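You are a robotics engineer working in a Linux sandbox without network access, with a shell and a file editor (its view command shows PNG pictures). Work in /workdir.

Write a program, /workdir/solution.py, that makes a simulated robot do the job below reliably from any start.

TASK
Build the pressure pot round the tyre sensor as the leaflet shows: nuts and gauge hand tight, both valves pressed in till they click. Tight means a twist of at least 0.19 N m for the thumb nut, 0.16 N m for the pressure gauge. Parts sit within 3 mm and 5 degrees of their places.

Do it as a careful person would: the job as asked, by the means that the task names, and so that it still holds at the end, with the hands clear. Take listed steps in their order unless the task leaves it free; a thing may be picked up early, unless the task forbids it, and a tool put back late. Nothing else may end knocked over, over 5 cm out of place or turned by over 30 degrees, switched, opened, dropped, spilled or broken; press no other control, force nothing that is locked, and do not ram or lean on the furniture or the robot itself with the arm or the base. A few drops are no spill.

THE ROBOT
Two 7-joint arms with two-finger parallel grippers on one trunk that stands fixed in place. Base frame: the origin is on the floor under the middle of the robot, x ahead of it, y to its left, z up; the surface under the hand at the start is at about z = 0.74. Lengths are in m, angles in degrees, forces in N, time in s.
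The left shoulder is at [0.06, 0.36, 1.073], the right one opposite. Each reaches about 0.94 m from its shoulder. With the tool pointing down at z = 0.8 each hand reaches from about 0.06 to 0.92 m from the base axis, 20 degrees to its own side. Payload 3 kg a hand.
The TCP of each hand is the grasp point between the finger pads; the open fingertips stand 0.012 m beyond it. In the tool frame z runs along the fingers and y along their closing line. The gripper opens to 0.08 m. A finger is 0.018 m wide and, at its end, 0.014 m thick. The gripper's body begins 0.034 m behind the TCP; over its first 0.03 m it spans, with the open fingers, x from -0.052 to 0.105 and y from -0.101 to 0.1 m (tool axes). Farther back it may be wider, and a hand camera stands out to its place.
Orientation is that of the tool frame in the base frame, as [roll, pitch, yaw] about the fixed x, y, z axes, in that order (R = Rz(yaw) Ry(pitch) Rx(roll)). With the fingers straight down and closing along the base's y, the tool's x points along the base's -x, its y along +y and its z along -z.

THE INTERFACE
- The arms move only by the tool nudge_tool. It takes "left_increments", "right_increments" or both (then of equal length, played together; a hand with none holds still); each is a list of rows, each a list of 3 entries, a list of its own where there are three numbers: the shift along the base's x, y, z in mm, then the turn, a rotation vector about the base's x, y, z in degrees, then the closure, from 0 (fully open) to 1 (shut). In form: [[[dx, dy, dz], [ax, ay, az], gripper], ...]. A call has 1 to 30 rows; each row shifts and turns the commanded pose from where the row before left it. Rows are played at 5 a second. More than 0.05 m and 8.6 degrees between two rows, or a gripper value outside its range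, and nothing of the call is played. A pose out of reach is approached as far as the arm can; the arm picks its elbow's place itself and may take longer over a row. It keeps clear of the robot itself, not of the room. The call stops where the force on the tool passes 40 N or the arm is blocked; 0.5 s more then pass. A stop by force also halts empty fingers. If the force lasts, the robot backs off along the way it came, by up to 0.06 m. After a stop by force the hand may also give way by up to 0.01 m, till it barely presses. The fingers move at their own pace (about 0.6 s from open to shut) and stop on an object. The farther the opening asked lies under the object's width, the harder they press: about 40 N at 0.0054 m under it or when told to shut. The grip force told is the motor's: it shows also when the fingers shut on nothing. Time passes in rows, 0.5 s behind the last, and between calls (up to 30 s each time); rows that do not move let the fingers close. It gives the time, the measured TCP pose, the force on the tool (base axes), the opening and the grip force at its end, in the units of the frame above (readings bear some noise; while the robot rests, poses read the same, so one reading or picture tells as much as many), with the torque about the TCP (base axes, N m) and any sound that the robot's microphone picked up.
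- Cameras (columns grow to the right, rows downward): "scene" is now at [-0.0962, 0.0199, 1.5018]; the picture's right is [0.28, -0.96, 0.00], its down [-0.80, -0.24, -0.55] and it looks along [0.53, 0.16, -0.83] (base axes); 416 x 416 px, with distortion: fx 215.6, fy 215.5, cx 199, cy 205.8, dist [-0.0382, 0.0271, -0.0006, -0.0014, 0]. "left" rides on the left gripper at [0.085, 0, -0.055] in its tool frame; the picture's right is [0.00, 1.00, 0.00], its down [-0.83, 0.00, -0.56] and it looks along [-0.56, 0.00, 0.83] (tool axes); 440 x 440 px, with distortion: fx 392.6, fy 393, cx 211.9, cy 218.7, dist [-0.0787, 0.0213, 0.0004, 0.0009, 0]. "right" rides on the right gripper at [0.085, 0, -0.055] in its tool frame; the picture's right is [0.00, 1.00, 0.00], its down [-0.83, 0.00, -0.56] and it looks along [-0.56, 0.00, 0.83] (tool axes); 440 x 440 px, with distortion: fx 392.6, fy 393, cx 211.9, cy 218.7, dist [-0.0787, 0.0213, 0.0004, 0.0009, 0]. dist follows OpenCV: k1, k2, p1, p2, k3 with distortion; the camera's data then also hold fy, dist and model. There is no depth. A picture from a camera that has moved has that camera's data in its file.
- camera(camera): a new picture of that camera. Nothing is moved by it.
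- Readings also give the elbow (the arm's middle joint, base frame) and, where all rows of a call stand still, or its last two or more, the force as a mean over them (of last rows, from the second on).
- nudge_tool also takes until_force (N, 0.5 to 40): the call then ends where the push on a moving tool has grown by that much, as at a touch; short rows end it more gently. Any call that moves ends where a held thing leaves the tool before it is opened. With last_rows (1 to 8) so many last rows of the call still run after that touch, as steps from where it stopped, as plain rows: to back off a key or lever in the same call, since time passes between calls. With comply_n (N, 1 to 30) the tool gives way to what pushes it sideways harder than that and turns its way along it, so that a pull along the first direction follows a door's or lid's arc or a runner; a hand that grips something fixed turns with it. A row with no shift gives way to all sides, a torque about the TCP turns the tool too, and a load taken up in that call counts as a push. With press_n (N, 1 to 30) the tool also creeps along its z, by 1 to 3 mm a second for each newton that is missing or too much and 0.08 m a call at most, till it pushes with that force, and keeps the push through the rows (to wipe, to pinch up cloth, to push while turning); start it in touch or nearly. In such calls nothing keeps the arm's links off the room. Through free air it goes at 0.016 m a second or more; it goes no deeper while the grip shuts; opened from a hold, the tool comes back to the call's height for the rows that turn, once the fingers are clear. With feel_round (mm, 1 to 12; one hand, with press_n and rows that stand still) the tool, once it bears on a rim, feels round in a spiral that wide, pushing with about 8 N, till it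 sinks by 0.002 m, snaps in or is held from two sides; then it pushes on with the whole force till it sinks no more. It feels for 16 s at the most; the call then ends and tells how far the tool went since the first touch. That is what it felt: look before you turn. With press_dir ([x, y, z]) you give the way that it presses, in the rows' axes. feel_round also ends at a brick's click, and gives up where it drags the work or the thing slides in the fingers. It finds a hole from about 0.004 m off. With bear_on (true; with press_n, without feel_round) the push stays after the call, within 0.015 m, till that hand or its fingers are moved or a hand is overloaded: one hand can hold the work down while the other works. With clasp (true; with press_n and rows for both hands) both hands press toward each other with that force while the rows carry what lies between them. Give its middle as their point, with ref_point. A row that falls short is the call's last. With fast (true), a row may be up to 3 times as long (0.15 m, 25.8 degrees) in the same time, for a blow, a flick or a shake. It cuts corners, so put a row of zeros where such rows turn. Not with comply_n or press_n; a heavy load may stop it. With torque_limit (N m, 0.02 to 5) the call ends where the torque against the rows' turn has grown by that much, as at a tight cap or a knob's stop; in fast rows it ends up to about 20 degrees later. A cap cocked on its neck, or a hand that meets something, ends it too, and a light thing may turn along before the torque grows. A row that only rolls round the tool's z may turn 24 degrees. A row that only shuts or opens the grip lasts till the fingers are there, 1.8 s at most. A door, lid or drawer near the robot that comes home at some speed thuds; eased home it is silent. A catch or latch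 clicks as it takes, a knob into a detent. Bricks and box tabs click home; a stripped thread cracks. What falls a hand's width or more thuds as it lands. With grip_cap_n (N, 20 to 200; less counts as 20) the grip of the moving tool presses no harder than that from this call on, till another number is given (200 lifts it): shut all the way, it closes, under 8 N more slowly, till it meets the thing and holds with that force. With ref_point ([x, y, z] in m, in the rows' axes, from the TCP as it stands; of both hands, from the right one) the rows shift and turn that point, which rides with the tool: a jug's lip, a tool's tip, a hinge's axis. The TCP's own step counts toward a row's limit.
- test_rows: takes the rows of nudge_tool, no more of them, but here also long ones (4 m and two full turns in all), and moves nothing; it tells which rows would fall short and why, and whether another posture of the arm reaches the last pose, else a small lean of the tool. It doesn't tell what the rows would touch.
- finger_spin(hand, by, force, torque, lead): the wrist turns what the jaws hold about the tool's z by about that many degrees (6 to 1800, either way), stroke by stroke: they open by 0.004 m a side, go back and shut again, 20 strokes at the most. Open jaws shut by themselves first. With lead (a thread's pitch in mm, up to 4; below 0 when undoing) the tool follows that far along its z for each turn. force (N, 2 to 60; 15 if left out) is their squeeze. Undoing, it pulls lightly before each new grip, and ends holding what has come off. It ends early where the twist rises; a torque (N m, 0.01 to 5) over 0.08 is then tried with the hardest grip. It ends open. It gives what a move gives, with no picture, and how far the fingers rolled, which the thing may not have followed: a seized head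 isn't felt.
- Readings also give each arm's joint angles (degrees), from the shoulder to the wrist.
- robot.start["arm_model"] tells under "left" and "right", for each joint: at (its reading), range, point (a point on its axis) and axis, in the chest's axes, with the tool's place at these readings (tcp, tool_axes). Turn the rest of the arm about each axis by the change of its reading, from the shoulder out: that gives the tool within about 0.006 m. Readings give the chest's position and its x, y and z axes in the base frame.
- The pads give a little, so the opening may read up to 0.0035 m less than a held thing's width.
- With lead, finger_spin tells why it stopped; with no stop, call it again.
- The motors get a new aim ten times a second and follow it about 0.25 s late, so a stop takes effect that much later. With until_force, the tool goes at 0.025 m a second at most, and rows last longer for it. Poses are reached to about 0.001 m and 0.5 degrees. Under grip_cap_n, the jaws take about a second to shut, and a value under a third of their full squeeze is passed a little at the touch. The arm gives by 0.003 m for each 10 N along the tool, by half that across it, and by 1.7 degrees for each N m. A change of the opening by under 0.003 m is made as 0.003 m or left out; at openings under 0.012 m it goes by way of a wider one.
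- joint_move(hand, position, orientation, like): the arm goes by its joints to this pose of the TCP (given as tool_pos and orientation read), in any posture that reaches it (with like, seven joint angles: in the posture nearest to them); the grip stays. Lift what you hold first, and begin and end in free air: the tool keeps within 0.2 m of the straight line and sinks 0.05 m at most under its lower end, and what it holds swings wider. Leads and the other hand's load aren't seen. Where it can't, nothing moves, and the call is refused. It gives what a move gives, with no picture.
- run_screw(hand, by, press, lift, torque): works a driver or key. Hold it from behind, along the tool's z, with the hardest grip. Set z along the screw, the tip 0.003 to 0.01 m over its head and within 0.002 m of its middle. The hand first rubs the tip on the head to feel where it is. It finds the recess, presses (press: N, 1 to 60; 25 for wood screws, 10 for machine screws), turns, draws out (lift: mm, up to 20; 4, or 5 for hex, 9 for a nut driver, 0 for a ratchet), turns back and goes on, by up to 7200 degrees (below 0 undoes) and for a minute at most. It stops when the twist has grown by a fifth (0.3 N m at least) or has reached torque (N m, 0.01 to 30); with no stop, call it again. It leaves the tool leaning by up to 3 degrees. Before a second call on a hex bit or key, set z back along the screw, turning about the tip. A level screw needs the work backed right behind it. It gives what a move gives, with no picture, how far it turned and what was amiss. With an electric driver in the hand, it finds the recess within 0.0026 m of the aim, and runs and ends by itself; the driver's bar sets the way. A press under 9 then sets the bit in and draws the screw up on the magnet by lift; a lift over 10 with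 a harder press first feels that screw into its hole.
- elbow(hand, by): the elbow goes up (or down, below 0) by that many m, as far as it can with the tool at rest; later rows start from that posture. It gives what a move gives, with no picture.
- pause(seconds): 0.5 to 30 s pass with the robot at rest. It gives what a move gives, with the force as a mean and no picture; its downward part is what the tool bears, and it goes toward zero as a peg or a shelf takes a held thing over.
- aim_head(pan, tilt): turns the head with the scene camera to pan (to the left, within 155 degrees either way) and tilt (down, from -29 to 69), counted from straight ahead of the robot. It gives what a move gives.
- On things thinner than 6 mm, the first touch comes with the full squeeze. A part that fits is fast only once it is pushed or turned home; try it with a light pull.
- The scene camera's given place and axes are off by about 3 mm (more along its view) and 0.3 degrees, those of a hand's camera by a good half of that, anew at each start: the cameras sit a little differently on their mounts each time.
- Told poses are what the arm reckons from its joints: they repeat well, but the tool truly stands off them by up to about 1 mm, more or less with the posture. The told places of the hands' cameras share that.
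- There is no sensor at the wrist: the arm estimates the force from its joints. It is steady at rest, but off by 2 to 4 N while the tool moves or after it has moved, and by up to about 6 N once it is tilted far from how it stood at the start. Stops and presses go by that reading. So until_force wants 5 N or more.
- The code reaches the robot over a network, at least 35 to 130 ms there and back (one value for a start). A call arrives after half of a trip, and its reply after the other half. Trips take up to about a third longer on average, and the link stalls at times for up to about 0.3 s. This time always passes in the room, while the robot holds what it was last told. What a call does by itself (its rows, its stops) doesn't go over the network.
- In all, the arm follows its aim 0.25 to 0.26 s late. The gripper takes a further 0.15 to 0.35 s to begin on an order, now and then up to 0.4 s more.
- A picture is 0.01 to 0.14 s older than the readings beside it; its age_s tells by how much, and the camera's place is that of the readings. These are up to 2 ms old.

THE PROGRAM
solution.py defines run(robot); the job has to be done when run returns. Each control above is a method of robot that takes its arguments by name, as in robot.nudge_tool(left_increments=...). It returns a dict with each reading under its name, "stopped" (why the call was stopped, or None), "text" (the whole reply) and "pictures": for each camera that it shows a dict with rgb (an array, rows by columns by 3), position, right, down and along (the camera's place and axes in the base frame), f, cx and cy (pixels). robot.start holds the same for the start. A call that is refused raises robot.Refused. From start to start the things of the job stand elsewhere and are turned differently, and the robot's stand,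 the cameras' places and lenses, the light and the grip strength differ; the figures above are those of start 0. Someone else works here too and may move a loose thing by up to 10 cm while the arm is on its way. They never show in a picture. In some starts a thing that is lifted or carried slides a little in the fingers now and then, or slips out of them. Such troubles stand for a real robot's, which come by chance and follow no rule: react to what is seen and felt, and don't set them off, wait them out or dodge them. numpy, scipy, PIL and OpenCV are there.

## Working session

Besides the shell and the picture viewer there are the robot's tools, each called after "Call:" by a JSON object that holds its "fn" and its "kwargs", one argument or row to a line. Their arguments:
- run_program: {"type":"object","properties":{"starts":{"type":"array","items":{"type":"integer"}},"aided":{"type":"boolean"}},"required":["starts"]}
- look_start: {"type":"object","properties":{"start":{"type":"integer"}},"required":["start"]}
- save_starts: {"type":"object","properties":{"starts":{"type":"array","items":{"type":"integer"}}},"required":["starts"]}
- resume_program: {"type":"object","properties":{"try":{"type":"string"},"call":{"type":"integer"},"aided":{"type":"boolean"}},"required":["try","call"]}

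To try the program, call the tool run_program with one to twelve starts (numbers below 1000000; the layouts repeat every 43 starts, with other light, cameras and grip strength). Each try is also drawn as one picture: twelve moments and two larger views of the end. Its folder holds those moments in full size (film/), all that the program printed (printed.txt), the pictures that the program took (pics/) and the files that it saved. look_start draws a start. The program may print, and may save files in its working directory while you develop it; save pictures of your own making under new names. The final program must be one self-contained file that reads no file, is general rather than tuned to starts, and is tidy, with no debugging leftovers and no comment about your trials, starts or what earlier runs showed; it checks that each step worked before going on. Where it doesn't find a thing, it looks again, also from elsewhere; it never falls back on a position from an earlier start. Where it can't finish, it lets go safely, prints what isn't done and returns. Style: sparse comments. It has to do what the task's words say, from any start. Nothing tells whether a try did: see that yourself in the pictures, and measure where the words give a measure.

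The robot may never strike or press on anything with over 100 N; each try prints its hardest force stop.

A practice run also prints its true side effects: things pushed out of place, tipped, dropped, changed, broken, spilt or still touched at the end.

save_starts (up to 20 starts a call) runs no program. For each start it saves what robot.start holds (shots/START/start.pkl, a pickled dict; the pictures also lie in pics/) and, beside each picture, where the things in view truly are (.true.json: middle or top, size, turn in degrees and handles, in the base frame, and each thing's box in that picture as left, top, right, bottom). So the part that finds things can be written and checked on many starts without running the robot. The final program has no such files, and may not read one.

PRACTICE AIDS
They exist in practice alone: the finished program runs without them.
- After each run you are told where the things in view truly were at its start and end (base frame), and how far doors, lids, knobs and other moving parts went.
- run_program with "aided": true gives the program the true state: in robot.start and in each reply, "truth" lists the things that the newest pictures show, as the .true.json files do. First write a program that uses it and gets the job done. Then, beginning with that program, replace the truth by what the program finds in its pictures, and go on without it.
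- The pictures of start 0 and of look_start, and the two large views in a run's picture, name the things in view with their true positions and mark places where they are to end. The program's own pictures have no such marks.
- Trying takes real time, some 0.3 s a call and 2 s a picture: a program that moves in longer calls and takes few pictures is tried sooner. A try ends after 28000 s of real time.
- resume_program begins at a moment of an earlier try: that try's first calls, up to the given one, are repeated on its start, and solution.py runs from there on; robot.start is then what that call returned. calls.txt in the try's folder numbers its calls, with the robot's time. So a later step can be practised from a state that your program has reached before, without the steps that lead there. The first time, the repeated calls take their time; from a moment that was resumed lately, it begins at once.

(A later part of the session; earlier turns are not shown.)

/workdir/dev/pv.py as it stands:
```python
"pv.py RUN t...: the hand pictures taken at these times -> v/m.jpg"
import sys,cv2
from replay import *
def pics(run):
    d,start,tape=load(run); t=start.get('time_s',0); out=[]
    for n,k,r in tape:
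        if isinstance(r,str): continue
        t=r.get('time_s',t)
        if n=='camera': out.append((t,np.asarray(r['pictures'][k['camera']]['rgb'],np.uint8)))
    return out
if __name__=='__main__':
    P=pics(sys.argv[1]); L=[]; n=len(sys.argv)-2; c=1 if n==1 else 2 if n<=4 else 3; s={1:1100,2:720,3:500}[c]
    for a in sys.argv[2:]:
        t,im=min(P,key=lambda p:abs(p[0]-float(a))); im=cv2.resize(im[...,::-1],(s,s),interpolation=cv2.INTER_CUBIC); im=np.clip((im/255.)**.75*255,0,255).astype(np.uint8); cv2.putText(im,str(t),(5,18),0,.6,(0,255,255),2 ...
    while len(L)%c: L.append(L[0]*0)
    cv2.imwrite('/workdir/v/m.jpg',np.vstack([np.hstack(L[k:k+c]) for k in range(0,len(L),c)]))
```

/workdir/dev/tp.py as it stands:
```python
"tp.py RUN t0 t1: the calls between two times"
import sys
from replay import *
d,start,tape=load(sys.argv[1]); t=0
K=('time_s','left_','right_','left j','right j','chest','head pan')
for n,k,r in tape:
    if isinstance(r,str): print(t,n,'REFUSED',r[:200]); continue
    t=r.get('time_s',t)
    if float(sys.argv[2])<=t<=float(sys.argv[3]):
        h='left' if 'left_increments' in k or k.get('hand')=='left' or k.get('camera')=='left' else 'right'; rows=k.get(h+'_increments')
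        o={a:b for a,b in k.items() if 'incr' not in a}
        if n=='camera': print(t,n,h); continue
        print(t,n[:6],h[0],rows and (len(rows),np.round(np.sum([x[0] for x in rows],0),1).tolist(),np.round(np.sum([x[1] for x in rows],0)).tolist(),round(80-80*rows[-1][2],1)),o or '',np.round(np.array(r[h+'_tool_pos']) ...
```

View /workdir/v/m.jpg

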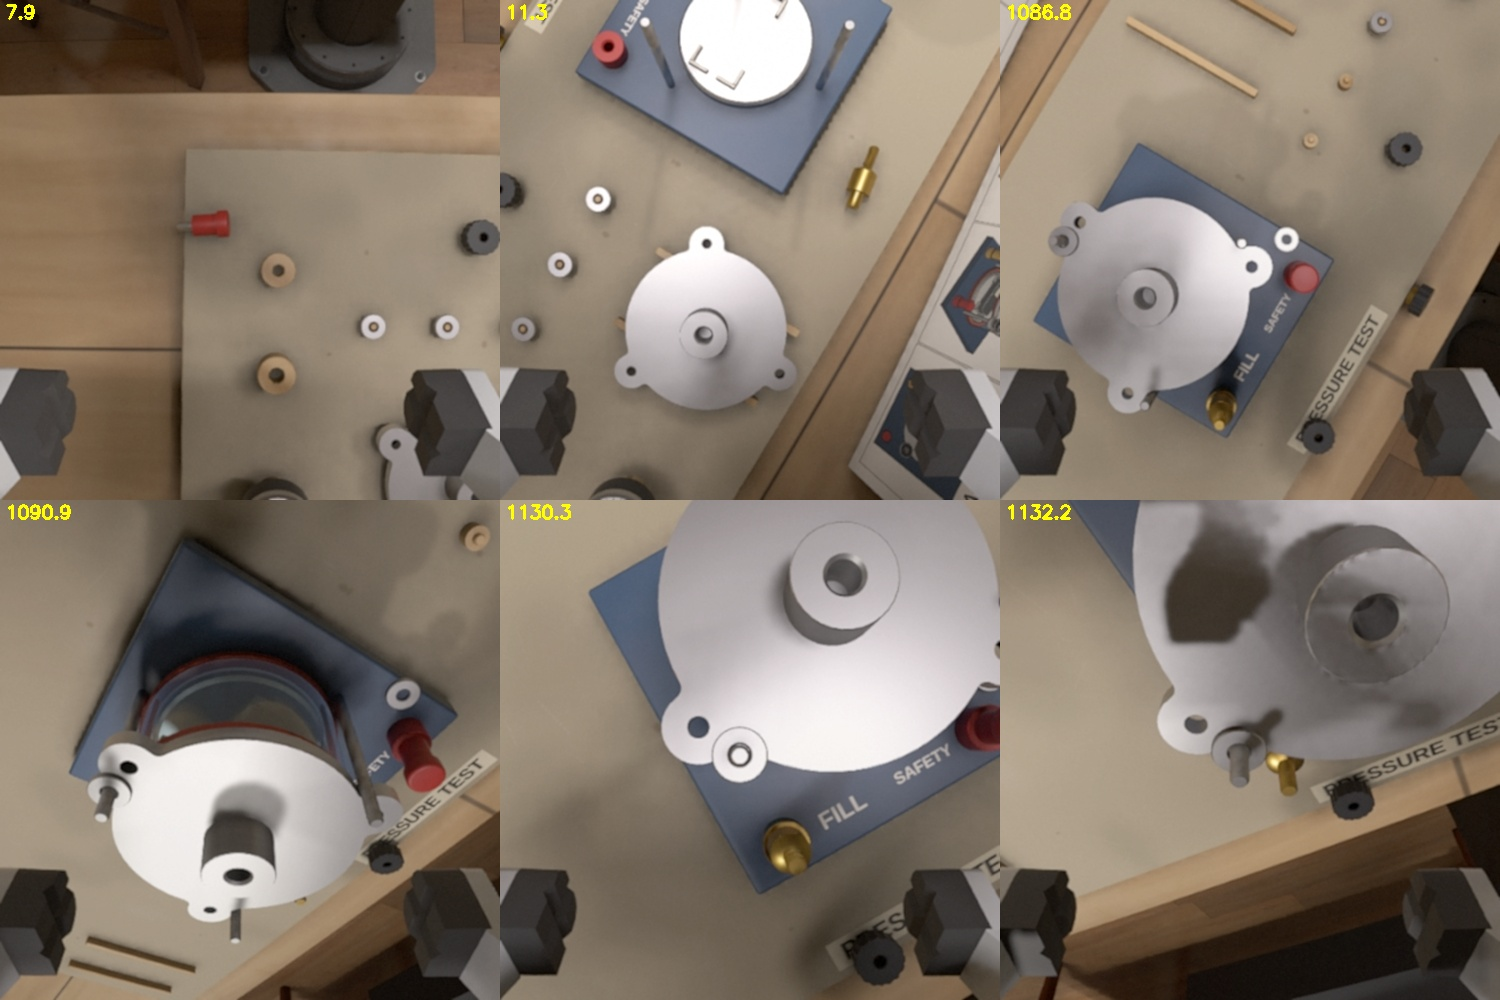

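```bash
cd /workdir/dev; awk '$1+0>=800 && $1+0<=975' ../runs/042_start34/log.txt | cut -c1-200; echo; awk '$1+0>=680 && $1+0<=975' ../runs/042_start17/log.txt | cut -c1-200; echo;  awk '$1+0>=1610' ../runs/042_start11/log.txt | cut -c1-200
```

```text
 808 measure lid 0.91 0.75 [694.1, -80.8, 759.1, -0.1, -0.2, -1.0]
 808 versus TRUE d=[-7.9, -0.8, -0.3] tilt 0/0 yaw -91.0 z 0.773
 815 confirm 0.63 3.2 0.72
 827 fetched right 1.3 open 30.4 [0.0, 0.0, 24.0, 68.9, -166.3, -0.0]
 828 elbow 28.7 [10.0, 46.0, 16.0, 92.0, -17.0, 45.0, -130.0] [18.0, 44.0, 7.0, 93.0, -8.0, 43.0, -136.0] [1.7, -1.2, -0.7, -0.2, -0.0, 0.1]
 831 heard thud
 832 DROPPED lid [680.8, 31.7, 890.8, -0.1, -0.1, 63.2]
 832 >> lid: dropped lid
 832 TROUBLE _dplay < follow < travel < bring < put_on_rods
 838 search 0 [(0.87, [685.6, 3.3, 766.2, 0.0, 0.0, 78.0])]
 838 AGAIN lid [685.6, 3.3, 766.2, 0.0, 0.0, 78.0] TRUE d=[-5.4, 8.3, 1.8] tilt 5/0 yaw -130.0 z 0.778
 842 base 0.76 [0.5, -0.6, 0.2, -0.0, -0.0, -0.0]
 853 measure lid 0.88 0.76 [685.2, 2.2, 764.1, 4.4, -3.8, 80.1]
 853 versus TRUE d=[-5.8, 6.0, -0.4] tilt 5/5 yaw -130.0 z 0.778
 868 confirm 0.52 3.4 0.7
 878 fetched left 1.8 open 30.4 [0.0, 0.0, 24.0, 109.6, -142.8, -0.0]
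 880 elbow 44.3 [16.0, 52.0, 20.0, 79.0, -25.0, 56.0, -161.0] [24.0, 51.0, 9.0, 79.0, -15.0, 54.0, -166.0] [-0.3, 0.7, -1.3, -0.1, -0.1, -0.0]
 882 DROPPED lid [684.4, 2.6, 901.2, 4.5, -3.9, 80.2]
 882 >> lid: dropped lid
 882 TROUBLE _dplay < follow < swing_over < travel < bring
 889 search 0 [(0.62, [687.6, 1.8, 766.3, 0.0, 0.0, 78.0])]
 889 AGAIN lid [687.6, 1.8, 766.3, 0.0, 0.0, 78.0] TRUE d=[-4.4, 7.8, 1.9] tilt 5/0 yaw -132.0 z 0.778
 893 base 0.68 [-0.3, 0.9, -0.2, 0.0, -0.1, 0.1]
 898 measure lid 0.8 0.72 [685.8, 1.7, 763.5, 4.6, -3.7, 77.5]
 898 versus TRUE d=[-6.2, 6.4, -1.0] tilt 5/5 yaw -132.0 z 0.778
 907 confirm 0.52 0.0 0.63
 918 fetched left 1.6 open 31.0 [0.0, 0.0, 24.0, 90.0, -155.9, -0.0]
 923 jump [14.0, -9.0, 16.0, 130.0, 3.0, 58.0, -153.0] [15.0, -9.0, 15.0, 130.0, 2.0, 58.0, -153.0] [-0.4, 0.6, -0.7, -0.1, -0.1, -0.1] 
 925 grip 0.46 [1.0, 0.0, -0.0, 0.1, -1.0, -0.3] 30.4
 925 base 0.6 [-0.1, -0.5, 0.1, -0.0, 0.0, -0.0]
 927 grip 0.44 [-0.0, 0.0, 0.0, 0.1, 0.0, -0.6] 30.4
 929 grip 0.45 [-0.0, 0.0, -0.0, 0.0, 0.0, -1.4] 30.4
 935 lower True [0.0, 0.2, 25.1] [0.3, 0.1, -2.9]
 955 feel the left tool went since the first touch: [-0.0006, 0.0003, -0.0251] | stopped in row 1 (left hand): it sank and bears again, or is held from two sides; the commanded pose is now the measure
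 955 lower False [-0.7, -0.2, -0.2] [-2.1, 0.0, 0.5]
 965 base 0.64 [0.1, 0.5, 0.4, 0.0, -0.1, 0.1]
 965 inspect 0.55 [0.1, 0.1, 0.1, 0.0, 0.2, 0.7] TRUE d=[5.2, 6.7, -0.6] tilt 0/0 yaw 136.0 z 0.846
 965 STEP 7 washer

 685 measure lid 0.97 0.79 [694.6, -136.6, 759.1, 0.1, 0.0, -0.3]
 685 versus TRUE d=[-8.4, -0.6, -0.3] tilt 0/0 yaw -90.0 z 0.773
 688 confirm 0.52 0.0 0.73
 699 fetched right 1.2 open 31.3 [0.0, 0.0, 24.0, 109.6, -142.8, -0.0]
 701 heard thud
 702 DROPPED lid [673.8, -51.2, 887.4, 0.1, 0.1, -80.3]
 702 >> lid: dropped lid
 702 TROUBLE _dplay < follow < travel < bring < put_on_rods
 710 search 0 [(0.92, [680.3, -79.5, 765.9, 0.0, 0.0, 30.0])]
 710 AGAIN lid [680.3, -79.5, 765.9, 0.0, 0.0, 30.0] TRUE d=[-7.7, -3.5, 2.5] tilt 5/0 yaw -61.0 z 0.777
 715 base 0.77 [0.0, 0.4, 0.1, 0.1, 0.0, 0.0]
 720 measure lid 0.88 0.67 [680.6, -79.4, 761.9, 4.4, -2.2, 28.7]
 720 versus TRUE d=[-7.6, -4.5, -1.6] tilt 5/4 yaw -61.0 z 0.777
 730 confirm 0.61 0.0 0.75
 741 fetched right 1.3 open 31.3 [0.0, 0.0, 24.0, 68.9, -166.3, -0.0]
 743 grip 0.62 [-0.2, 0.1, -0.2, 0.1, -0.2, -0.2] 31.3
 743 base 0.71 [0.2, 0.2, -0.3, 0.0, -0.0, 0.3]
 747 DROPPED lid [617.0, 55.3, 863.7, -0.0, -0.0, -0.1]
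 747 >> lid: dropped lid
 747 TROUBLE _dplay < follow < travel < bring < put_on_rods
 756 base 0.43 [-0.4, -0.2, 0.5, 0.1, -0.0, -0.3]
 761 base 0.38 [0.2, -0.2, -0.1, -0.0, -0.1, -0.0]
 761 inspect 0.16 [2.7, 0.1, -6.5, 3.3, -1.5, 1.5] TRUE d=[-20.1, -14.9, -22.3] tilt 16/3 yaw -88.0 z 0.861
 766 measure lid 0.55 0.1 [689.6, 67.9, 818.1, -4.5, -100.4, 1.8]
 775 search 0 [(0.27, [692.0, 78.2, 766.5, 0.0, 0.0, 114.0])]
 775 search 0 [(0.53, [685.3, 71.5, 814.3, 45.2, 69.0, 66.9])]
 775 AGAIN lid [685.3, 71.5, 814.3, 45.2, 69.0, 66.9] TRUE d=[60.5, 5.1, -43.6] tilt 16/76 yaw -88.0 z 0.861
 781 measure lid 0.51 0.15 [694.1, 97.0, 823.6, 75.8, -56.9, 4.1]
 810 search 1 [(0.0, [688.2, 1.7, 772.6, 0.0, 0.0, 6.0])]
 810 search 1 [(0.0, [676.6, 7.9, 822.8, 55.8, 95.3, 27.0])]
 866 search 2 []
 866 search 2 []
 866 AGAIN lid [685.3, 71.5, 814.3, 45.2, 69.0, 66.9] TRUE d=[60.5, 5.1, -43.6] tilt 16/76 yaw -88.0 z 0.861
 866 >> lid: the lid is nowhere to be seen
 866 TROUBLE find_again < _dagain < measure < inspect < check_seat
 876 base 0.48 [0.7, 0.4, -0.1, -0.1, -0.0, -0.0]
 882 measure lid 0.55 0.15 [634.9, 137.3, 808.5, 94.2, -49.9, 30.3]
 892 search 0 []
 892 search 0 []
 918 search 1 [(0.0, [690.2, -0.3, 772.4, 0.0, 0.0, 6.0])]
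 918 search 1 [(0.01, [662.6, 48.1, 823.4, 80.8, 66.8, 28.4])]
 950 short [2.1, 2.0, 2.2, 0.1, 0.3, -0.1] None
 973 search 2 []
 973 search 2 []
 973 AGAIN lid [685.3, 71.5, 814.3, 45.2, 69.0, 66.9] TRUE d=[60.5, 5.1, -43.6] tilt 16/76 yaw -88.0 z 0.861
 973 >> lid: the lid is nowhere to be seen
 973 TROUBLE find_again < _dagain < measure < pick_up < fetch
 973 >> GAVE UP lid TRUE d=[60.5, 5.1, -43.6] tilt 16/76 yaw -88.0 z 0.861

1615 confirm 0.49 1.2 0.81
1626 fetched right 1.0 open 48.8 [0.0, 0.0, 35.0, 0.0, 180.0, 0.0]
1627 elbow 28.8 [-4.0, 35.0, 19.0, 111.0, -18.0, 37.0, -154.0] [12.0, 33.0, 2.0, 112.0, -2.0, 35.0, -165.0] [-0.1, -1.9, 0.2, -0.1, -0.1, 0.2]
1630 DROPPED gauge [612.9, -63.8, 844.4, -0.1, -0.6, -166.3]
1630 >> gauge: dropped gauge
1630 TROUBLE _dplay < follow < travel < bring < _fthread
1636 search 0 [(0.61, [618.9, -105.3, 754.0, 0.0, 0.0, 0.0])]
1636 AGAIN gauge [618.9, -105.3, 754.0, 0.0, 0.0, 0.0] TRUE d=[-2.1, 3.7, 2.9] tilt 26/0 yaw -82.0 z 0.771
1641 base 0.74 [0.5, -0.7, -0.6, 0.0, 0.0, -0.1]
1645 measure gauge 0.89 0.83 [627.7, -114.5, 753.1, -15.9, -20.3, 9.0]
1645 versus TRUE d=[-0.5, -0.7, 0.0] tilt 26/25 yaw -82.0 z 0.771
1652 confirm 0.7 1.0 0.76
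1663 fetched right 1.2 open 48.8 [0.0, 0.0, 35.0, 0.0, 180.0, 0.0]
1668 DROPPED gauge [556.3, 118.5, 893.0, 0.2, 0.2, -148.6]
1668 >> gauge: dropped gauge
1668 TROUBLE _dplay < follow < travel < bring < _fthread
1676 base 0.75 [0.1, -0.3, -0.4, 0.0, 0.0, -0.0]
1680 base 0.73 [-0.3, 0.3, 0.4, 0.0, 0.0, 0.0]
1680 inspect 0.1 [1.4, -0.2, 3.6, 0.6, -0.0, 0.0] TRUE d=[-0.5, 225.4, 105.8] tilt 180/0 yaw 50.0 z 0.771
1685 measure gauge 0.5 0.13 [548.4, 122.0, 878.1, -22.6, -88.8, 12.8]
1693 search 0 [(0.08, [502.5, 146.5, 839.5, 0.0, 0.0, 0.0])]
1693 search 0 [(0.57, [548.1, 124.1, 868.7, -13.5, -96.2, -0.0])]
1693 AGAIN gauge [548.1, 124.1, 868.7, -13.5, -96.2, -0.0] TRUE d=[-28.5, 234.8, 95.2] tilt 180/97 yaw 50.0 z 0.771
1699 measure gauge 0.48 0.28 [523.5, 125.1, 857.4, 8.4, -74.7, -7.9]
1724 elbow 28.3 [-4.0, 43.0, 25.0, 69.0, -6.0, 104.0, 19.0] [8.0, 41.0, 5.0, 69.0, 4.0, 104.0, 13.0] [0.2, -0.1, -0.3, 0.3, 0.0, 0.2]
1729 search 1 [(0.61, [562.3, -104.9, 754.0, 0.0, 0.0, 0.0])]
1729 AGAIN gauge [562.3, -104.9, 754.0, 0.0, 0.0, 0.0] TRUE d=[5.3, 3.1, 2.9] tilt 180/0 yaw 50.0 z 0.771
1736 measure gauge 0.86 0.64 [558.3, -108.0, 790.1, 73.0, -161.6, -1.7]
1736 versus TRUE d=[0.3, -0.1, -0.8] tilt 180/177 yaw 50.0 z 0.771
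1736 >> gauge: the gauge is not on its thread
1736 TROUBLE _check < see_through
1752 base 0.68 [-0.9, 0.9, 0.3, 0.0, -0.1, -0.0]
1761 measure gauge 0.86 0.61 [558.2, -108.1, 790.0, 73.0, -162.0, -2.1]
1761 versus TRUE d=[0.3, 0.0, -0.9] tilt 180/177 yaw 50.0 z 0.771
1761 restage inf 28.3 [558.2, -108.1, 790.0, -179.6, 9.1, 4.2]
1788 confirm 0.67 0.9 0.43
1799 fetched left 28.3 open 49.1 [-2.6, 0.2, 22.0, 30.4, -1.3, 172.4]
1807 jump [-24.0, -16.0, 77.0, 135.0, -74.0, 34.0, -63.0] [-25.0, -17.0, 78.0, 135.0, -73.0, 33.0, -63.0] [-0.1, -0.1, 0.0, 0.0, -0.2, -0.2] 
1809 grip 0.56 [0.9, 0.0, -1.1, 0.4, -2.3, -0.1] 49.1
1818 elbow 58.4 [-85.0, -36.0, 148.0, 130.0, -98.0, 40.0, -18.0] [31.0, 35.0, 32.0, 132.0, -114.0, 70.0, -26.0] [1.1, 0.1, 0.5, 0.1, 0.3, 0.3]
1823 measure gauge 0.84 0.54 [412.0, -63.9, 776.4, -11.6, 93.5, -10.8]
1823 versus TRUE d=[-0.1, 1.1, -1.0] tilt 91/94 yaw -91.0 z 0.776
1823 restage inf 4.8 [412.0, -63.9, 776.4, -0.0, 94.1, 0.0]
1833 >> gauge: the left hand finds no way there
1833 TROUBLE swing_over < travel < take < pick_up < fetch
1838 base 0.7 [0.2, 0.8, -0.9, 0.1, 0.0, 0.1]
1843 elbow 26.2 [-89.0, -29.0, 148.0, 124.0, -33.0, 38.0, -61.0] [37.0, 27.0, 25.0, 121.0, -61.0, 54.0, -44.0] [-0.1, 1.0, 0.2, 0.2, -0.0, 0.0]
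1846 measure gauge 0.85 0.51 [412.7, -63.5, 776.5, -0.0, 93.3, 0.0]
1846 versus TRUE d=[0.6, 1.5, -0.7] tilt 91/93 yaw -91.0 z 0.776
1846 restage inf 4.8 [412.7, -63.5, 776.5, -0.0, 93.3, 0.0]
1856 confirm 0.11 23.8 0.78
1865 fetched left 4.8 open 48.4 [6.5, 0.0, 32.8, -0.0, -120.0, -0.0]
1868 >> gauge: the left hand finds no way there
1868 TROUBLE swing_over < travel < set_down < pick_up < fetch
1875 base 0.53 [0.1, 0.0, -0.1, 0.0, 0.0, 0.0]
1878 >> gauge: the left hand finds no way there
1878 TROUBLE swing_over < travel < set_down < put_away < fetch
1882 base 0.51 [-0.0, 0.2, 0.3, -0.0, 0.0, 0.0]
1885 >> gauge: the left hand finds no way there
1885 TROUBLE swing_over < travel < set_down < put_away < fetch
1891 base 0.54 [-0.2, -0.1, -0.2, -0.0, 0.0, -0.0]
1893 >> gauge: the left hand finds no way there
1893 TROUBLE swing_over < travel < set_down < put_away < fetch
1893 >> GAVE UP gauge TRUE d=[-172.3, -213.1, -274.2] tilt 63/92 yaw -37.0 z 1.049
1902 elbow 81.1 [-162.0, 51.0, 151.0, 156.0, -23.0, 73.0, 7.0] [-5.0, -46.0, -9.0, 157.0, -7.0, 69.0, -8.0] [-0.2, -0.4, 0.7, 0.1, 0.1, 0.1]
1909 jump [-1.0, 3.0, 53.0, 128.0, -88.0, 45.0, -62.0] [-1.0, 3.0, 53.0, 129.0, -89.0, 45.0, -61.0] [-0.2, 0.0, 0.4, 0.1, -0.2, -0.1] 
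1911 grip 0.81 [-0.0, 0.1, 0.6, 0.1, 2.2, 0.1] 48.4
1925 >> The pot is built.
```

```bash
cd /workdir/dev; awk '$1+0>=120 && $1+0<=420' ../runs/042_start5/log.txt | cut -c1-180; echo; awk '$1+0>=690 && $1+0<=1040' ../runs/042_start5/log.txt | cut -c1-180; echo; awk '$1+0>=1300 && $1+0<=1440' ../runs/042_start5/log.txt | cut -c1-180
```

```text
 130 measure safety valve 0.89 0.64 [444.5, -192.4, 756.8, 102.8, -27.5, 116.2]
 130 versus TRUE d=[-0.5, -0.6, -1.0] tilt 84/82 yaw -155.0 z 0.76
 135 confirm 0.93 0.7 0.7
 146 fetched right 3.5 open 18.3 [7.0, 0.0, 32.7, -0.0, -111.0, -0.0]
 152 jump [-12.0, -11.0, 62.0, 139.0, -83.0, 52.0, -51.0] [-14.0, -12.0, 64.0, 139.0, -83.0, 51.0, -51.0] [-0.6, -0.0, -0.2, -0.2, 0.1, -0.0] 
 153 heard thud
 154 DROPPED safety valve [484.6, -31.9, 908.9, 0.3, 0.2, 164.8]
 154 >> safety valve: dropped safety valve
 154 TROUBLE _dplay < follow < swing_over < travel < bring
 163 elbow 40.0 [15.0, 25.0, 35.0, 114.0, -62.0, 56.0, -62.0] [30.0, 22.0, 18.0, 114.0, -55.0, 51.0, -65.0] [0.7, -0.7, -0.0, -0.0, 0.2, 0.2]
 165 base 0.71 [-0.9, 0.3, -0.8, -0.1, -0.1, 0.1]
 168 base 0.68 [-0.0, 0.8, -0.1, 0.0, -0.1, 0.1]
 168 lean 0.11 [-0.7, -1.2, 0.0] [0.2, 0.0, 5.3, 2.0, -1.3, -0.0]
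 168 >> safety valve: the safety valve does not stand in its socket
 168 TROUBLE press_home < see_through
 172 elbow 28.4 [7.0, 17.0, 31.0, 130.0, -14.0, 37.0, -162.0] [22.0, 15.0, 16.0, 130.0, -7.0, 36.0, -167.0] [0.1, 0.6, 0.4, 0.1, -0.1, 0.2]
 176 base 0.6 [0.3, -0.2, 0.3, -0.0, -0.1, -0.0]
 189 measure safety valve 0.0 0.32 [483.5, -28.8, 765.5, 3.9, 1.1, -0.2]
 195 search 0 [(0.77, [410.2, 52.3, 755.5, 53.5, 52.1, 0.0])]
 195 AGAIN safety valve [410.2, 52.3, 755.5, 53.5, 52.1, 0.0] TRUE d=[-1.3, -0.6, 0.4] tilt 84/74 yaw -145.0 z 0.76
 202 measure safety valve 0.76 0.58 [410.4, 53.5, 757.3, 61.1, 61.0, -5.0]
 202 versus TRUE d=[-1.3, -0.3, -1.5] tilt 84/86 yaw -145.0 z 0.76
 202 restage inf 7.9 [410.4, 53.5, 757.3, 36.1, 80.8, -38.5]
 238 confirm 0.89 1.0 0.72
 250 fetched left 7.9 open 36.8 [-10.5, 0.0, 18.8, 69.3, 69.3, 69.3]
 254 grip 0.76 [0.6, 0.1, -1.0, -0.6, 0.4, 0.2] 36.8
 270 elbow 26.6 [-6.0, 30.0, 23.0, 118.0, -2.0, 66.0, 19.0] [12.0, 28.0, 5.0, 118.0, 8.0, 67.0, 12.0] [0.1, -0.2, -0.1, -0.2, 0.0, -0.2]
 272 measure safety valve 0.82 0.64 [441.5, -191.0, 757.6, 43.1, 74.5, 0.8]
 272 versus TRUE d=[-1.3, -0.1, -1.1] tilt 84/86 yaw -132.0 z 0.76
 281 confirm 0.92 1.3 0.64
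 291 fetched right 4.1 open 18.3 [7.3, 0.0, 36.8, -0.0, -104.0, -0.0]
 293 heard thud
 293 >> safety valve: the safety valve slipped out of the fingers
 293 TROUBLE check_hold < play < _dplay < follow < swing_over
 301 search 0 [(0.82, [412.1, -153.3, 760.2, 54.9, 70.0, 0.0])]
 301 AGAIN safety valve [412.1, -153.3, 760.2, 54.9, 70.0, 0.0] TRUE d=[-1.2, 0.2, 0.5] tilt 84/88 yaw -132.0 z 0.76
 308 base 0.71 [-0.1, 0.5, 1.3, 0.0, 0.1, -0.1]
 320 measure safety valve 0.9 0.72 [412.9, -154.4, 757.6, 44.4, 69.7, -3.9]
 320 versus TRUE d=[0.0, 0.0, 0.0] tilt 84/82 yaw -132.0 z 0.76
 325 confirm 0.94 0.7 0.72
 335 fetched right 3.5 open 18.3 [6.7, 0.0, 33.4, -0.0, -117.0, -0.0]
 338 heard thud
 338 >> safety valve: the safety valve slipped out of the fingers
 338 TROUBLE check_hold < play < _dplay < follow < swing_over
 345 search 0 [(0.45, [439.1, -162.1, 788.2, 180.0, 0.0, 0.0])]
 345 search 0 [(0.45, [439.1, -162.1, 788.2, 180.0, 0.0, 0.0])]
 366 jump [-5.0, -60.0, -11.0, 164.0, -10.0, 76.0, -8.0] [-5.0, -60.0, -12.0, 164.0, -10.0, 76.0, -8.0] [0.3, 0.4, -0.4, -0.1, -0.1, 0.1] 
 375 search 1 [(0.55, [438.1, -162.1, 788.2, 180.0, 0.0, 0.0])]
 375 AGAIN safety valve [438.1, -162.1, 788.2, 180.0, 0.0, 0.0] TRUE d=[-1.9, -0.1, -0.4] tilt 180/179 yaw -132.0 z 0.77
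 381 base 0.84 [0.7, -1.4, -0.8, 0.0, 0.1, -0.1]
 395 measure safety valve 0.77 0.54 [438.7, -161.7, 787.8, -137.6, -116.1, 0.0]
 395 versus TRUE d=[-1.3, 0.3, -0.8] tilt 180/179 yaw -132.0 z 0.77
 395 restage inf 12.9 [438.7, -161.7, 787.8, -178.3, 24.5, 0.0]
 415 confirm 0.73 0.0 0.78

 691 measure sensor 0.79 0.76 [483.9, 208.8, 750.7, -0.5, -0.0, -0.6]
 691 versus TRUE d=[-18.1, -0.1, -0.9] tilt 0/0 yaw -90.0 z 0.764
 694 confirm 0.69 0.0 0.8
 705 fetched left 6.1 open 66.1 [6.0, 0.0, 19.0, 0.0, 180.0, 0.0]
 709 DROPPED sensor [555.5, 25.5, 859.2, -0.5, 0.1, 0.1]
 709 >> sensor: dropped sensor
 709 TROUBLE _dplay < follow < travel < bring < put_sensor
 717 base 0.78 [2.2, -2.1, 2.4, 0.1, 0.0, -0.4]
 722 base 0.77 [0.1, 0.3, -0.0, 0.1, -0.0, 0.0]
 722 inspect 0.16 [-1.7, 1.0, 0.7, -1.2, 0.1, -3.9] TRUE d=[-23.6, 2.1, 3.3] tilt 169/1 yaw 151.0 z 0.786
 729 measure sensor 0.75 0.5 [570.4, 7.2, 782.1, -2.5, -11.1, 61.1]
 729 versus TRUE d=[-10.8, -16.5, 8.2] tilt 169/10 yaw 151.0 z 0.786
 729 >> sensor: the sensor does not sit in its place
 729 TROUBLE check_seat < see_through
 735 base 0.83 [-0.3, 0.2, -0.1, 0.1, 0.0, 0.0]
 745 measure sensor 0.64 0.4 [568.1, 7.0, 781.1, -4.2, -8.6, 60.6]
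 745 versus TRUE d=[-12.8, -16.2, 7.4] tilt 169/9 yaw 151.0 z 0.786
 748 confirm 0.64 2.2 0.35
 758 fetched right 8.6 open 66.1 [6.0, 0.0, 19.0, 0.0, 180.0, 0.0]
 761 grip 0.56 [-1.0, -0.0, -0.1, -0.4, -2.3, 0.1] 66.1
 761 base 0.63 [-1.0, -0.0, -1.3, 0.0, 0.1, 0.1]
 763 grip 0.57 [-0.3, 0.2, 0.4, -0.2, -1.4, -0.2] 66.1
 763 base 0.64 [0.1, 0.0, 0.2, -0.0, 0.1, 0.0]
 769 lower True [-1.1, -0.2, 2.8] [0.5, -0.1, 2.2]
 778 base 0.71 [-0.3, 0.3, 0.2, 0.0, 0.0, -0.0]
 778 inspect 0.4 [-0.4, -0.7, 3.6, -0.3, -8.5, 0.4] TRUE d=[-21.5, -0.3, 7.0] tilt 169/8 yaw 90.0 z 0.784
 784 measure sensor 0.79 0.47 [555.8, 23.1, 778.7, -0.4, -12.5, 0.0]
 784 versus TRUE d=[-21.8, -0.8, 6.8] tilt 169/12 yaw 90.0 z 0.784
 784 >> sensor: the sensor does not sit in its place
 784 TROUBLE check_seat < see_through
 793 base 0.68 [-0.5, -0.2, -0.5, -0.1, -0.1, -0.0]
 796 elbow 53.7 [18.0, 41.0, 24.0, 83.0, -17.0, 64.0, -165.0] [26.0, 39.0, 14.0, 84.0, -9.0, 63.0, -169.0] [-0.0, 0.2, 0.8, -0.1, 0.1, -0.3]
 801 measure sensor 0.79 0.46 [555.9, 23.3, 778.5, -0.3, -12.7, 0.3]
 801 versus TRUE d=[-21.8, -0.7, 6.6] tilt 169/12 yaw 90.0 z 0.784
 801 restage inf 11.5 [555.9, 23.3, 778.5, -0.3, -12.7, 0.3]
 809 jump [24.0, 15.0, 15.0, 101.0, -5.0, 64.0, 40.0] [22.0, 15.0, 17.0, 101.0, -6.0, 64.0, 41.0] [-0.2, -0.3, 0.0, -0.2, -0.0, -0.1] 
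 811 confirm 0.56 0.0 0.49
 821 fetched right 11.5 open 66.1 [10.0, 0.0, 18.7, -0.0, -168.0, -0.0]
 825 grip 0.44 [-0.6, -0.1, -0.1, -0.3, -0.1, 0.0] 66.1
 842 measure sensor 0.82 0.53 [491.1, 200.2, 753.9, 2.6, -11.1, 29.6]
 842 versus TRUE d=[-18.0, -10.9, 8.0] tilt 169/11 yaw 120.0 z 0.758
 852 confirm 0.59 1.6 0.38
 863 fetched right 6.7 open 65.8 [7.5, 0.0, 19.0, 180.0, -0.0, 0.0]
 867 grip 0.29 [-1.5, 0.0, 1.5, 0.2, 0.3, 0.0] 65.8
 867 base 0.53 [0.7, -0.3, 0.4, -0.1, -0.1, 0.1]
 868 grip 0.26 [-0.8, -0.0, 0.3, -0.3, 2.0, -0.2] 65.8
 868 base 0.55 [0.7, 0.2, 0.3, 0.0, -0.1, -0.1]
 875 lower True [0.4, 1.0, 5.6] [0.2, -0.3, 0.1]
 884 feel the right tool went since the first touch: [-0.0035, -0.0001, -0.0016] | stopped in row 1 (right hand): it sank and bears again, or is held from two sides; the commanded 
 886 lower True [-3.2, 0.7, 3.5] [0.5, -0.8, 0.1]
 902 feel the right tool went since the first touch: [0.0013, -0.0014, 0.0002] | stopped in row 1 (right hand): it sank and bears again, or is held from two sides; the commanded po
 904 lower True [-1.7, -0.6, 3.7] [-0.3, -0.7, 1.5]
 904 >> sensor: the sensor does not go in
 904 TROUBLE slide_on < put_sensor < see_through
 914 base 0.49 [-0.3, -0.4, 0.8, 0.0, -0.1, -0.0]
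 917 >> sensor: the right hand finds no way there
 917 TROUBLE swing_over < travel < bring < put_sensor < see_through
 923 base 0.57 [-0.1, 0.2, -0.2, 0.0, -0.1, 0.0]
 927 grip 0.37 [-0.9, -0.1, -1.1, -0.2, 11.8, 0.1] 65.8
 947 measure sensor 0.81 0.54 [466.8, 225.1, 753.9, -0.6, -10.9, -0.0]
 947 versus TRUE d=[-20.6, -0.8, 8.1] tilt 169/10 yaw 90.0 z 0.758
 947 restage 10.2 5.3 [466.8, 225.1, 753.9, -0.6, -10.9, -0.0]
 960 confirm 0.67 1.6 0.41
 970 fetched right 5.3 open 65.8 [0.0, 0.0, 19.0, 180.0, -0.0, 0.0]
 972 grip 0.4 [-0.8, 0.2, 1.2, 0.3, 0.3, 0.3] 65.8
 988 elbow 33.7 [2.0, -46.0, -15.0, 157.0, -12.0, 69.0, -4.0] [-4.0, -45.0, -10.0, 157.0, -8.0, 68.0, -8.0] [-0.0, -0.2, 0.1, -0.1, -0.1, -0.1]
 994 measure sensor 0.83 0.52 [490.8, 200.6, 754.1, 2.5, -11.0, 30.0]
 994 versus TRUE d=[-17.3, -10.5, 8.2] tilt 169/11 yaw 120.0 z 0.758
1001 confirm 0.75 1.6 0.54
1011 fetched left 7.3 open 66.1 [7.5, 0.0, 19.0, 180.0, -0.0, 0.0]
1015 grip 0.39 [-0.0, 0.1, 0.4, -0.1, -1.5, -0.1] 66.1
1015 base 0.63 [1.0, 0.2, 0.3, 0.1, 0.0, -0.1]
1017 grip 0.34 [-0.2, -0.1, -0.1, -0.0, 1.0, -0.1] 66.1
1017 base 0.63 [0.7, 0.2, 0.3, 0.1, -0.1, -0.0]
1023 lower True [-0.5, -0.8, 2.9] [-3.2, -2.5, -0.3]
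1034 jump [28.0, 10.0, 26.0, 109.0, -36.0, 79.0, -54.0] [27.0, 10.0, 27.0, 109.0, -36.0, 80.0, -54.0] [-0.0, -0.1, 0.5, 0.1, -0.3, -0.2] 
1039 base 0.81 [-0.6, -0.3, -0.1, -0.0, 0.1, 0.1]
1039 inspect 0.48 [2.5, -0.5, 2.5, -0.3, -9.7, -0.4] TRUE d=[-20.4, 0.6, 7.1] tilt 169/9 yaw 89.0 z 0.784
1039 >> sensor: the sensor does not sit in its place
1039 TROUBLE check_seat < see_through
1039 >> GAVE UP sensor TRUE d=[-20.4, 0.6, 7.1] tilt 169/9 yaw 89.0 z 0.784

1309 fetched right 1.1 open 30.2 [0.0, 0.0, 24.0, 68.9, -166.3, -0.0]
1310 elbow 40.8 [-2.0, 36.0, 20.0, 112.0, -20.0, 36.0, -133.0] [13.0, 34.0, 5.0, 113.0, -5.0, 34.0, -143.0] [-0.0, -0.7, -1.1, -0.0, 0.2, 0.0]
1315 DROPPED lid [617.3, 24.8, 899.7, 0.2, 0.3, 23.8]
1315 >> lid: dropped lid
1315 TROUBLE _dplay < follow < travel < bring < put_on_rods
1322 search 0 [(0.83, [730.3, -3.5, 758.8, 0.0, 0.0, 24.0])]
1322 AGAIN lid [730.3, -3.5, 758.8, 0.0, 0.0, 24.0] TRUE d=[4.3, 6.5, 6.4] tilt 169/0 yaw -8.0 z 0.766
1326 base 0.61 [-1.3, 0.2, -0.4, -0.1, -0.0, 0.1]
1333 measure lid 0.93 0.56 [727.0, -1.6, 769.6, 2.0, 11.1, 22.3]
1333 versus TRUE d=[3.6, 8.4, 16.9] tilt 169/11 yaw -8.0 z 0.766
1333 restage inf 4.9 [727.0, -1.6, 769.6, 2.0, 11.1, 22.3]
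1353 confirm 0.76 3.3 0.57
1368 >> the fingers did not close on the lid
1371 search 0 [(0.9, [726.7, -1.0, 758.8, 0.0, 0.0, 24.0])]
1371 AGAIN lid [726.7, -1.0, 758.8, 0.0, 0.0, 24.0] TRUE d=[0.7, 9.0, 6.4] tilt 169/0 yaw -8.0 z 0.766
1387 measure lid 0.82 0.27 [727.7, -0.6, 769.7, 0.5, 5.4, 22.0]
1396 elbow 29.9 [15.0, 48.0, 18.0, 80.0, -18.0, 45.0, -172.0] [22.0, 46.0, 8.0, 80.0, -7.0, 44.0, -178.0] [1.7, -1.9, -0.4, 0.2, 0.2, 0.3]
1398 search 0 [(0.75, [726.0, -1.7, 758.8, 0.0, 0.0, 24.0])]
1398 AGAIN lid [726.0, -1.7, 758.8, 0.0, 0.0, 24.0] TRUE d=[-0.0, 8.3, 6.4] tilt 169/0 yaw -8.0 z 0.766
1404 measure lid 0.86 0.51 [727.2, -1.7, 769.7, 2.0, 11.0, 22.2]
1404 versus TRUE d=[3.8, 8.4, 17.0] tilt 169/11 yaw -8.0 z 0.766
1404 restage inf 4.9 [727.2, -1.7, 769.7, 2.0, 11.0, 22.2]
1422 confirm 0.76 5.7 0.57
1438 >> the fingers did not close on the lid
```

```bash
cd /workdir/dev; python3 tp.py 042_start11 1823 1835 | cut -c1-230; echo; python3 tp.py 042_start11 1863 1912 | cut -c1-230; ls ../runs/042_start34/06*; python3 pv.py 042_start34 907 925 927 929; cp ../v/m.jpg ../v/m1.jpg; python3 pv.py 042_start5 742 745 1330 1333
```

```text
259.1 joint_move REFUSED it found no way there; nothing moved
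259.1 joint_move REFUSED it found no way there; nothing moved
259.1 joint_move REFUSED it found no way there; nothing moved
1823.9 nudge_ l (13, [53.6, 0.0, 8.8], [-0.0, 39.0, -0.0], 80.0)  [450.1, -62.4, 857.4] F [-1.0, 0.3, 1.0] Tz 0.37 w 80.0 0.0 
1823.9 camera left
1833.0 nudge_ l (7, [0.0, 0.0, 202.1], [0.0, -0.0, 0.0], 80.0)  [449.5, -62.5, 1060.5] F [-0.4, 1.1, -1.8] Tz 0.04 w 80.0 0.1 
1868.3 joint_move REFUSED it found no way there; nothing moved
1868.3 joint_move REFUSED it found no way there; nothing moved
1868.3 joint_move REFUSED it found no way there; nothing moved
1868.3 joint_move REFUSED it found no way there; nothing moved
1878.4 joint_move REFUSED it found no way there; nothing moved
1878.4 joint_move REFUSED it found no way there; nothing moved
1878.4 joint_move REFUSED it found no way there; nothing moved
1878.4 joint_move REFUSED it found no way there; nothing moved
1878.4 joint_move REFUSED it found no way there; nothing moved
1878.4 joint_move REFUSED it found no way there; nothing moved
1885.7 joint_move REFUSED it found no way there; nothing moved
1885.7 joint_move REFUSED it found no way there; nothing moved
1885.7 joint_move REFUSED it found no way there; nothing moved
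1885.7 joint_move REFUSED it found no way there; nothing moved
1885.7 joint_move REFUSED it found no way there; nothing moved
1885.7 joint_move REFUSED it found no way there; nothing moved
1885.7 joint_move REFUSED it found no way there; nothing moved
1885.7 joint_move REFUSED it found no way there; nothing moved
1893.6 joint_move REFUSED it found no way there; nothing moved
1893.6 joint_move REFUSED it found no way there; nothing moved
1893.6 joint_move REFUSED it found no way there; nothing moved
1893.6 joint_move REFUSED it found no way there; nothing moved
1893.6 joint_move REFUSED it found no way there; nothing moved
1893.6 joint_move REFUSED it found no way there; nothing moved
1893.6 joint_move REFUSED it found no way there; nothing moved
1893.6 joint_move REFUSED it found no way there; nothing moved
1895.8 joint_move REFUSED it found no way there; nothing moved
1895.8 joint_move REFUSED it found no way there; nothing moved
1895.8 joint_move REFUSED it found no way there; nothing moved
1895.8 joint_move REFUSED it found no way there; nothing moved
1895.8 joint_move REFUSED it found no way there; nothing moved
1895.8 joint_move REFUSED it found no way there; nothing moved
1895.8 joint_move REFUSED it found no way there; nothing moved
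1895.8 joint_move REFUSED it found no way there; nothing moved

259.1 joint_move REFUSED it found no way there; nothing moved
259.1 joint_move REFUSED it found no way there; nothing moved
259.1 joint_move REFUSED it found no way there; nothing moved
1864.5 nudge_ l (1, [0.0, 0.0, 0.0], [0.0, 0.0, 0.0], 0.0) {'grip_cap_n': 200} [445.9, -63.8, 780.7] F [0.5, 0.8, -0.2] Tz 0.4 w 48.4 31.9 
1865.9 nudge_ l (4, [0.0, 0.0, 30.0], [-0.0, -0.0, -0.0], 0.0)  [445.9, -63.9, 811.1] F [0.3, 0.9, -3.5] Tz 0.27 w 48.4 31.5 
1868.3 nudge_ l (9, [0.0, 0.0, 249.3], [-0.0, -0.0, -0.0], 0.0)  [445.6, -63.9, 1059.1] F [0.0, 1.8, -3.1] Tz 0.47 w 48.4 32.2 
1868.3 joint_move REFUSED it found no way there; nothing moved
1868.3 joint_move REFUSED it found no way there; nothing moved
1868.3 joint_move REFUSED it found no way there; nothing moved
1868.3 joint_move REFUSED it found no way there; nothing moved
1873.9 nudge_ l (13, [74.8, 163.4, -126.5], [18.0, -67.0, 22.0], 0.0)  [520.7, 100.1, 932.3] F [-1.3, 0.8, -0.9] Tz 0.25 w 48.4 32.0 
1873.9 camera left
1875.8 nudge_ l (5, [93.0, 53.7, -10.5], [-19.0, 34.0, 0.0], 0.0)  [613.8, 153.4, 922.3] F [-1.7, 0.1, -1.7] Tz 0.12 w 48.4 32.1 
1875.8 camera left
1878.4 nudge_ l (5, [0.0, 0.0, 137.9], [0.0, -0.0, 0.0], 0.0)  [614.3, 153.4, 1060.9] F [-1.1, 0.6, -1.5] Tz 0.13 w 48.4 31.7 
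1878.4 joint_move REFUSED it found no way there; nothing moved
1878.4 joint_move REFUSED it found no way there; nothing moved
1878.4 joint_move REFUSED it found no way there; nothing moved
1878.4 joint_move REFUSED it found no way there; nothing moved
1878.4 joint_move REFUSED it found no way there; nothing moved
1878.4 joint_move REFUSED it found no way there; nothing moved
1880.9 nudge_ l (5, [-93.8, -53.9, -128.4], [19.0, -34.0, 0.0], 0.0)  [519.3, 99.0, 932.0] F [-1.6, 0.8, -0.1] Tz 0.11 w 48.4 31.4 
1880.9 camera left
1882.8 nudge_ l (5, [93.0, 53.7, -10.5], [-20.0, 34.0, 0.0], 0.0)  [612.7, 152.3, 920.7] F [-1.1, -0.2, -1.2] Tz 0.04 w 48.4 32.2 
1882.8 camera left
1885.7 nudge_ l (5, [0.0, 0.0, 138.0], [0.0, -0.0, 0.0], 0.0)  [612.4, 153.2, 1059.5] F [0.1, 0.7, -2.1] Tz 0.04 w 48.4 31.3 
1885.7 joint_move REFUSED it found no way there; nothing moved
1885.7 joint_move REFUSED it found no way there; nothing moved
1885.7 joint_move REFUSED it found no way there; nothing moved
1885.7 joint_move REFUSED it found no way there; nothing moved
1885.7 joint_move REFUSED it found no way there; nothing moved
1885.7 joint_move REFUSED it found no way there; nothing moved
1885.7 joint_move REFUSED it found no way there; nothing moved
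1885.7 joint_move REFUSED it found no way there; nothing moved
1888.3 nudge_ l (5, [-91.9, -53.4, -126.7], [20.0, -34.0, -0.0], 0.0)  [520.7, 99.7, 933.0] F [-0.2, 1.2, -0.1] Tz 0.08 w 48.4 32.0 
1888.3 camera left
1891.0 nudge_ l (5, [93.0, 53.7, -10.5], [-20.0, 34.0, -0.0], 0.0)  [613.6, 153.2, 922.1] F [-1.0, 0.8, -1.6] Tz 0.06 w 48.4 32.0 
1891.0 camera left
1893.6 nudge_ l (5, [0.0, 0.0, 137.6], [0.0, -0.0, 0.0], 0.0)  [612.4, 153.3, 1059.7] F [0.0, 1.2, -2.7] Tz 0.23 w 48.4 32.1 
1893.6 joint_move REFUSED it found no way there; nothing moved
1893.6 joint_move REFUSED it found no way there; nothing moved
1893.6 joint_move REFUSED it found no way there; nothing moved
1893.6 joint_move REFUSED it found no way there; nothing moved
1893.6 joint_move REFUSED it found no way there; nothing moved
1893.6 joint_move REFUSED it found no way there; nothing moved
1893.6 joint_move REFUSED it found no way there; nothing moved
1893.6 joint_move REFUSED it found no way there; nothing moved
1895.8 nudge_ l (1, [0.0, 0.0, 0.3], [0.0, -0.0, 0.0], 0.0)  [612.6, 153.4, 1060.1] F [0.1, 1.2, -2.6] Tz 0.26 w 48.4 32.5 
1895.8 joint_move REFUSED it found no way there; nothing moved
1895.8 joint_move REFUSED it found no way there; nothing moved
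1895.8 joint_move REFUSED it found no way there; nothing moved
1895.8 joint_move REFUSED it found no way there; nothing moved
1895.8 joint_move REFUSED it found no way there; nothing moved
1895.8 joint_move REFUSED it found no way there; nothing moved
1895.8 joint_move REFUSED it found no way there; nothing moved
1895.8 joint_move REFUSED it found no way there; nothing moved
1901.0 nudge_ l (19, [-252.4, 286.7, 20.0], [8.0, -1.0, 150.0], 0.0)  [359.6, 439.7, 1081.4] F [1.1, 0.8, -1.6] Tz 0.17 w 48.4 31.9 
1902.9 elbow l None {'hand': 'left', 'by': 0.08109602841817332} [359.8, 439.3, 1080.7] F [0.6, 0.9, -2.1] Tz 0.21 w 48.4 31.7 left hand out of reach, approached as far as the arm can: row 1
1903.7 nudge_ l (1, [0.0, 0.0, 0.0], [-0.0, -0.0, -0.0], 0.0)  [359.7, 439.9, 1081.3] F [0.6, 1.2, -2.2] Tz 0.21 w 48.4 31.7 
1909.8 joint_ l None {'hand': 'left', 'position': [0.48888744481998264, -0.06235019247002947, 1.06], 'like': [-0.5815922475350451, 3.1226149071201004, 53.24406446585113, 128.51672357056387, -88.63600099346232, 45.191953382262625, 
1911.8 nudge_ l (7, [-60.2, 0.0, -256.1], [0.0, -0.0, -0.0], 0.0)  [428.4, -62.5, 803.9] F [-0.6, 1.2, -0.3] Tz 0.19 w 48.4 31.8 
1911.8 camera left
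../runs/042_start34/06_925.jpg
../runs/042_start34/06_927.jpg
../runs/042_start34/06_929.jpg
../runs/042_start34/06_in.jpg
```

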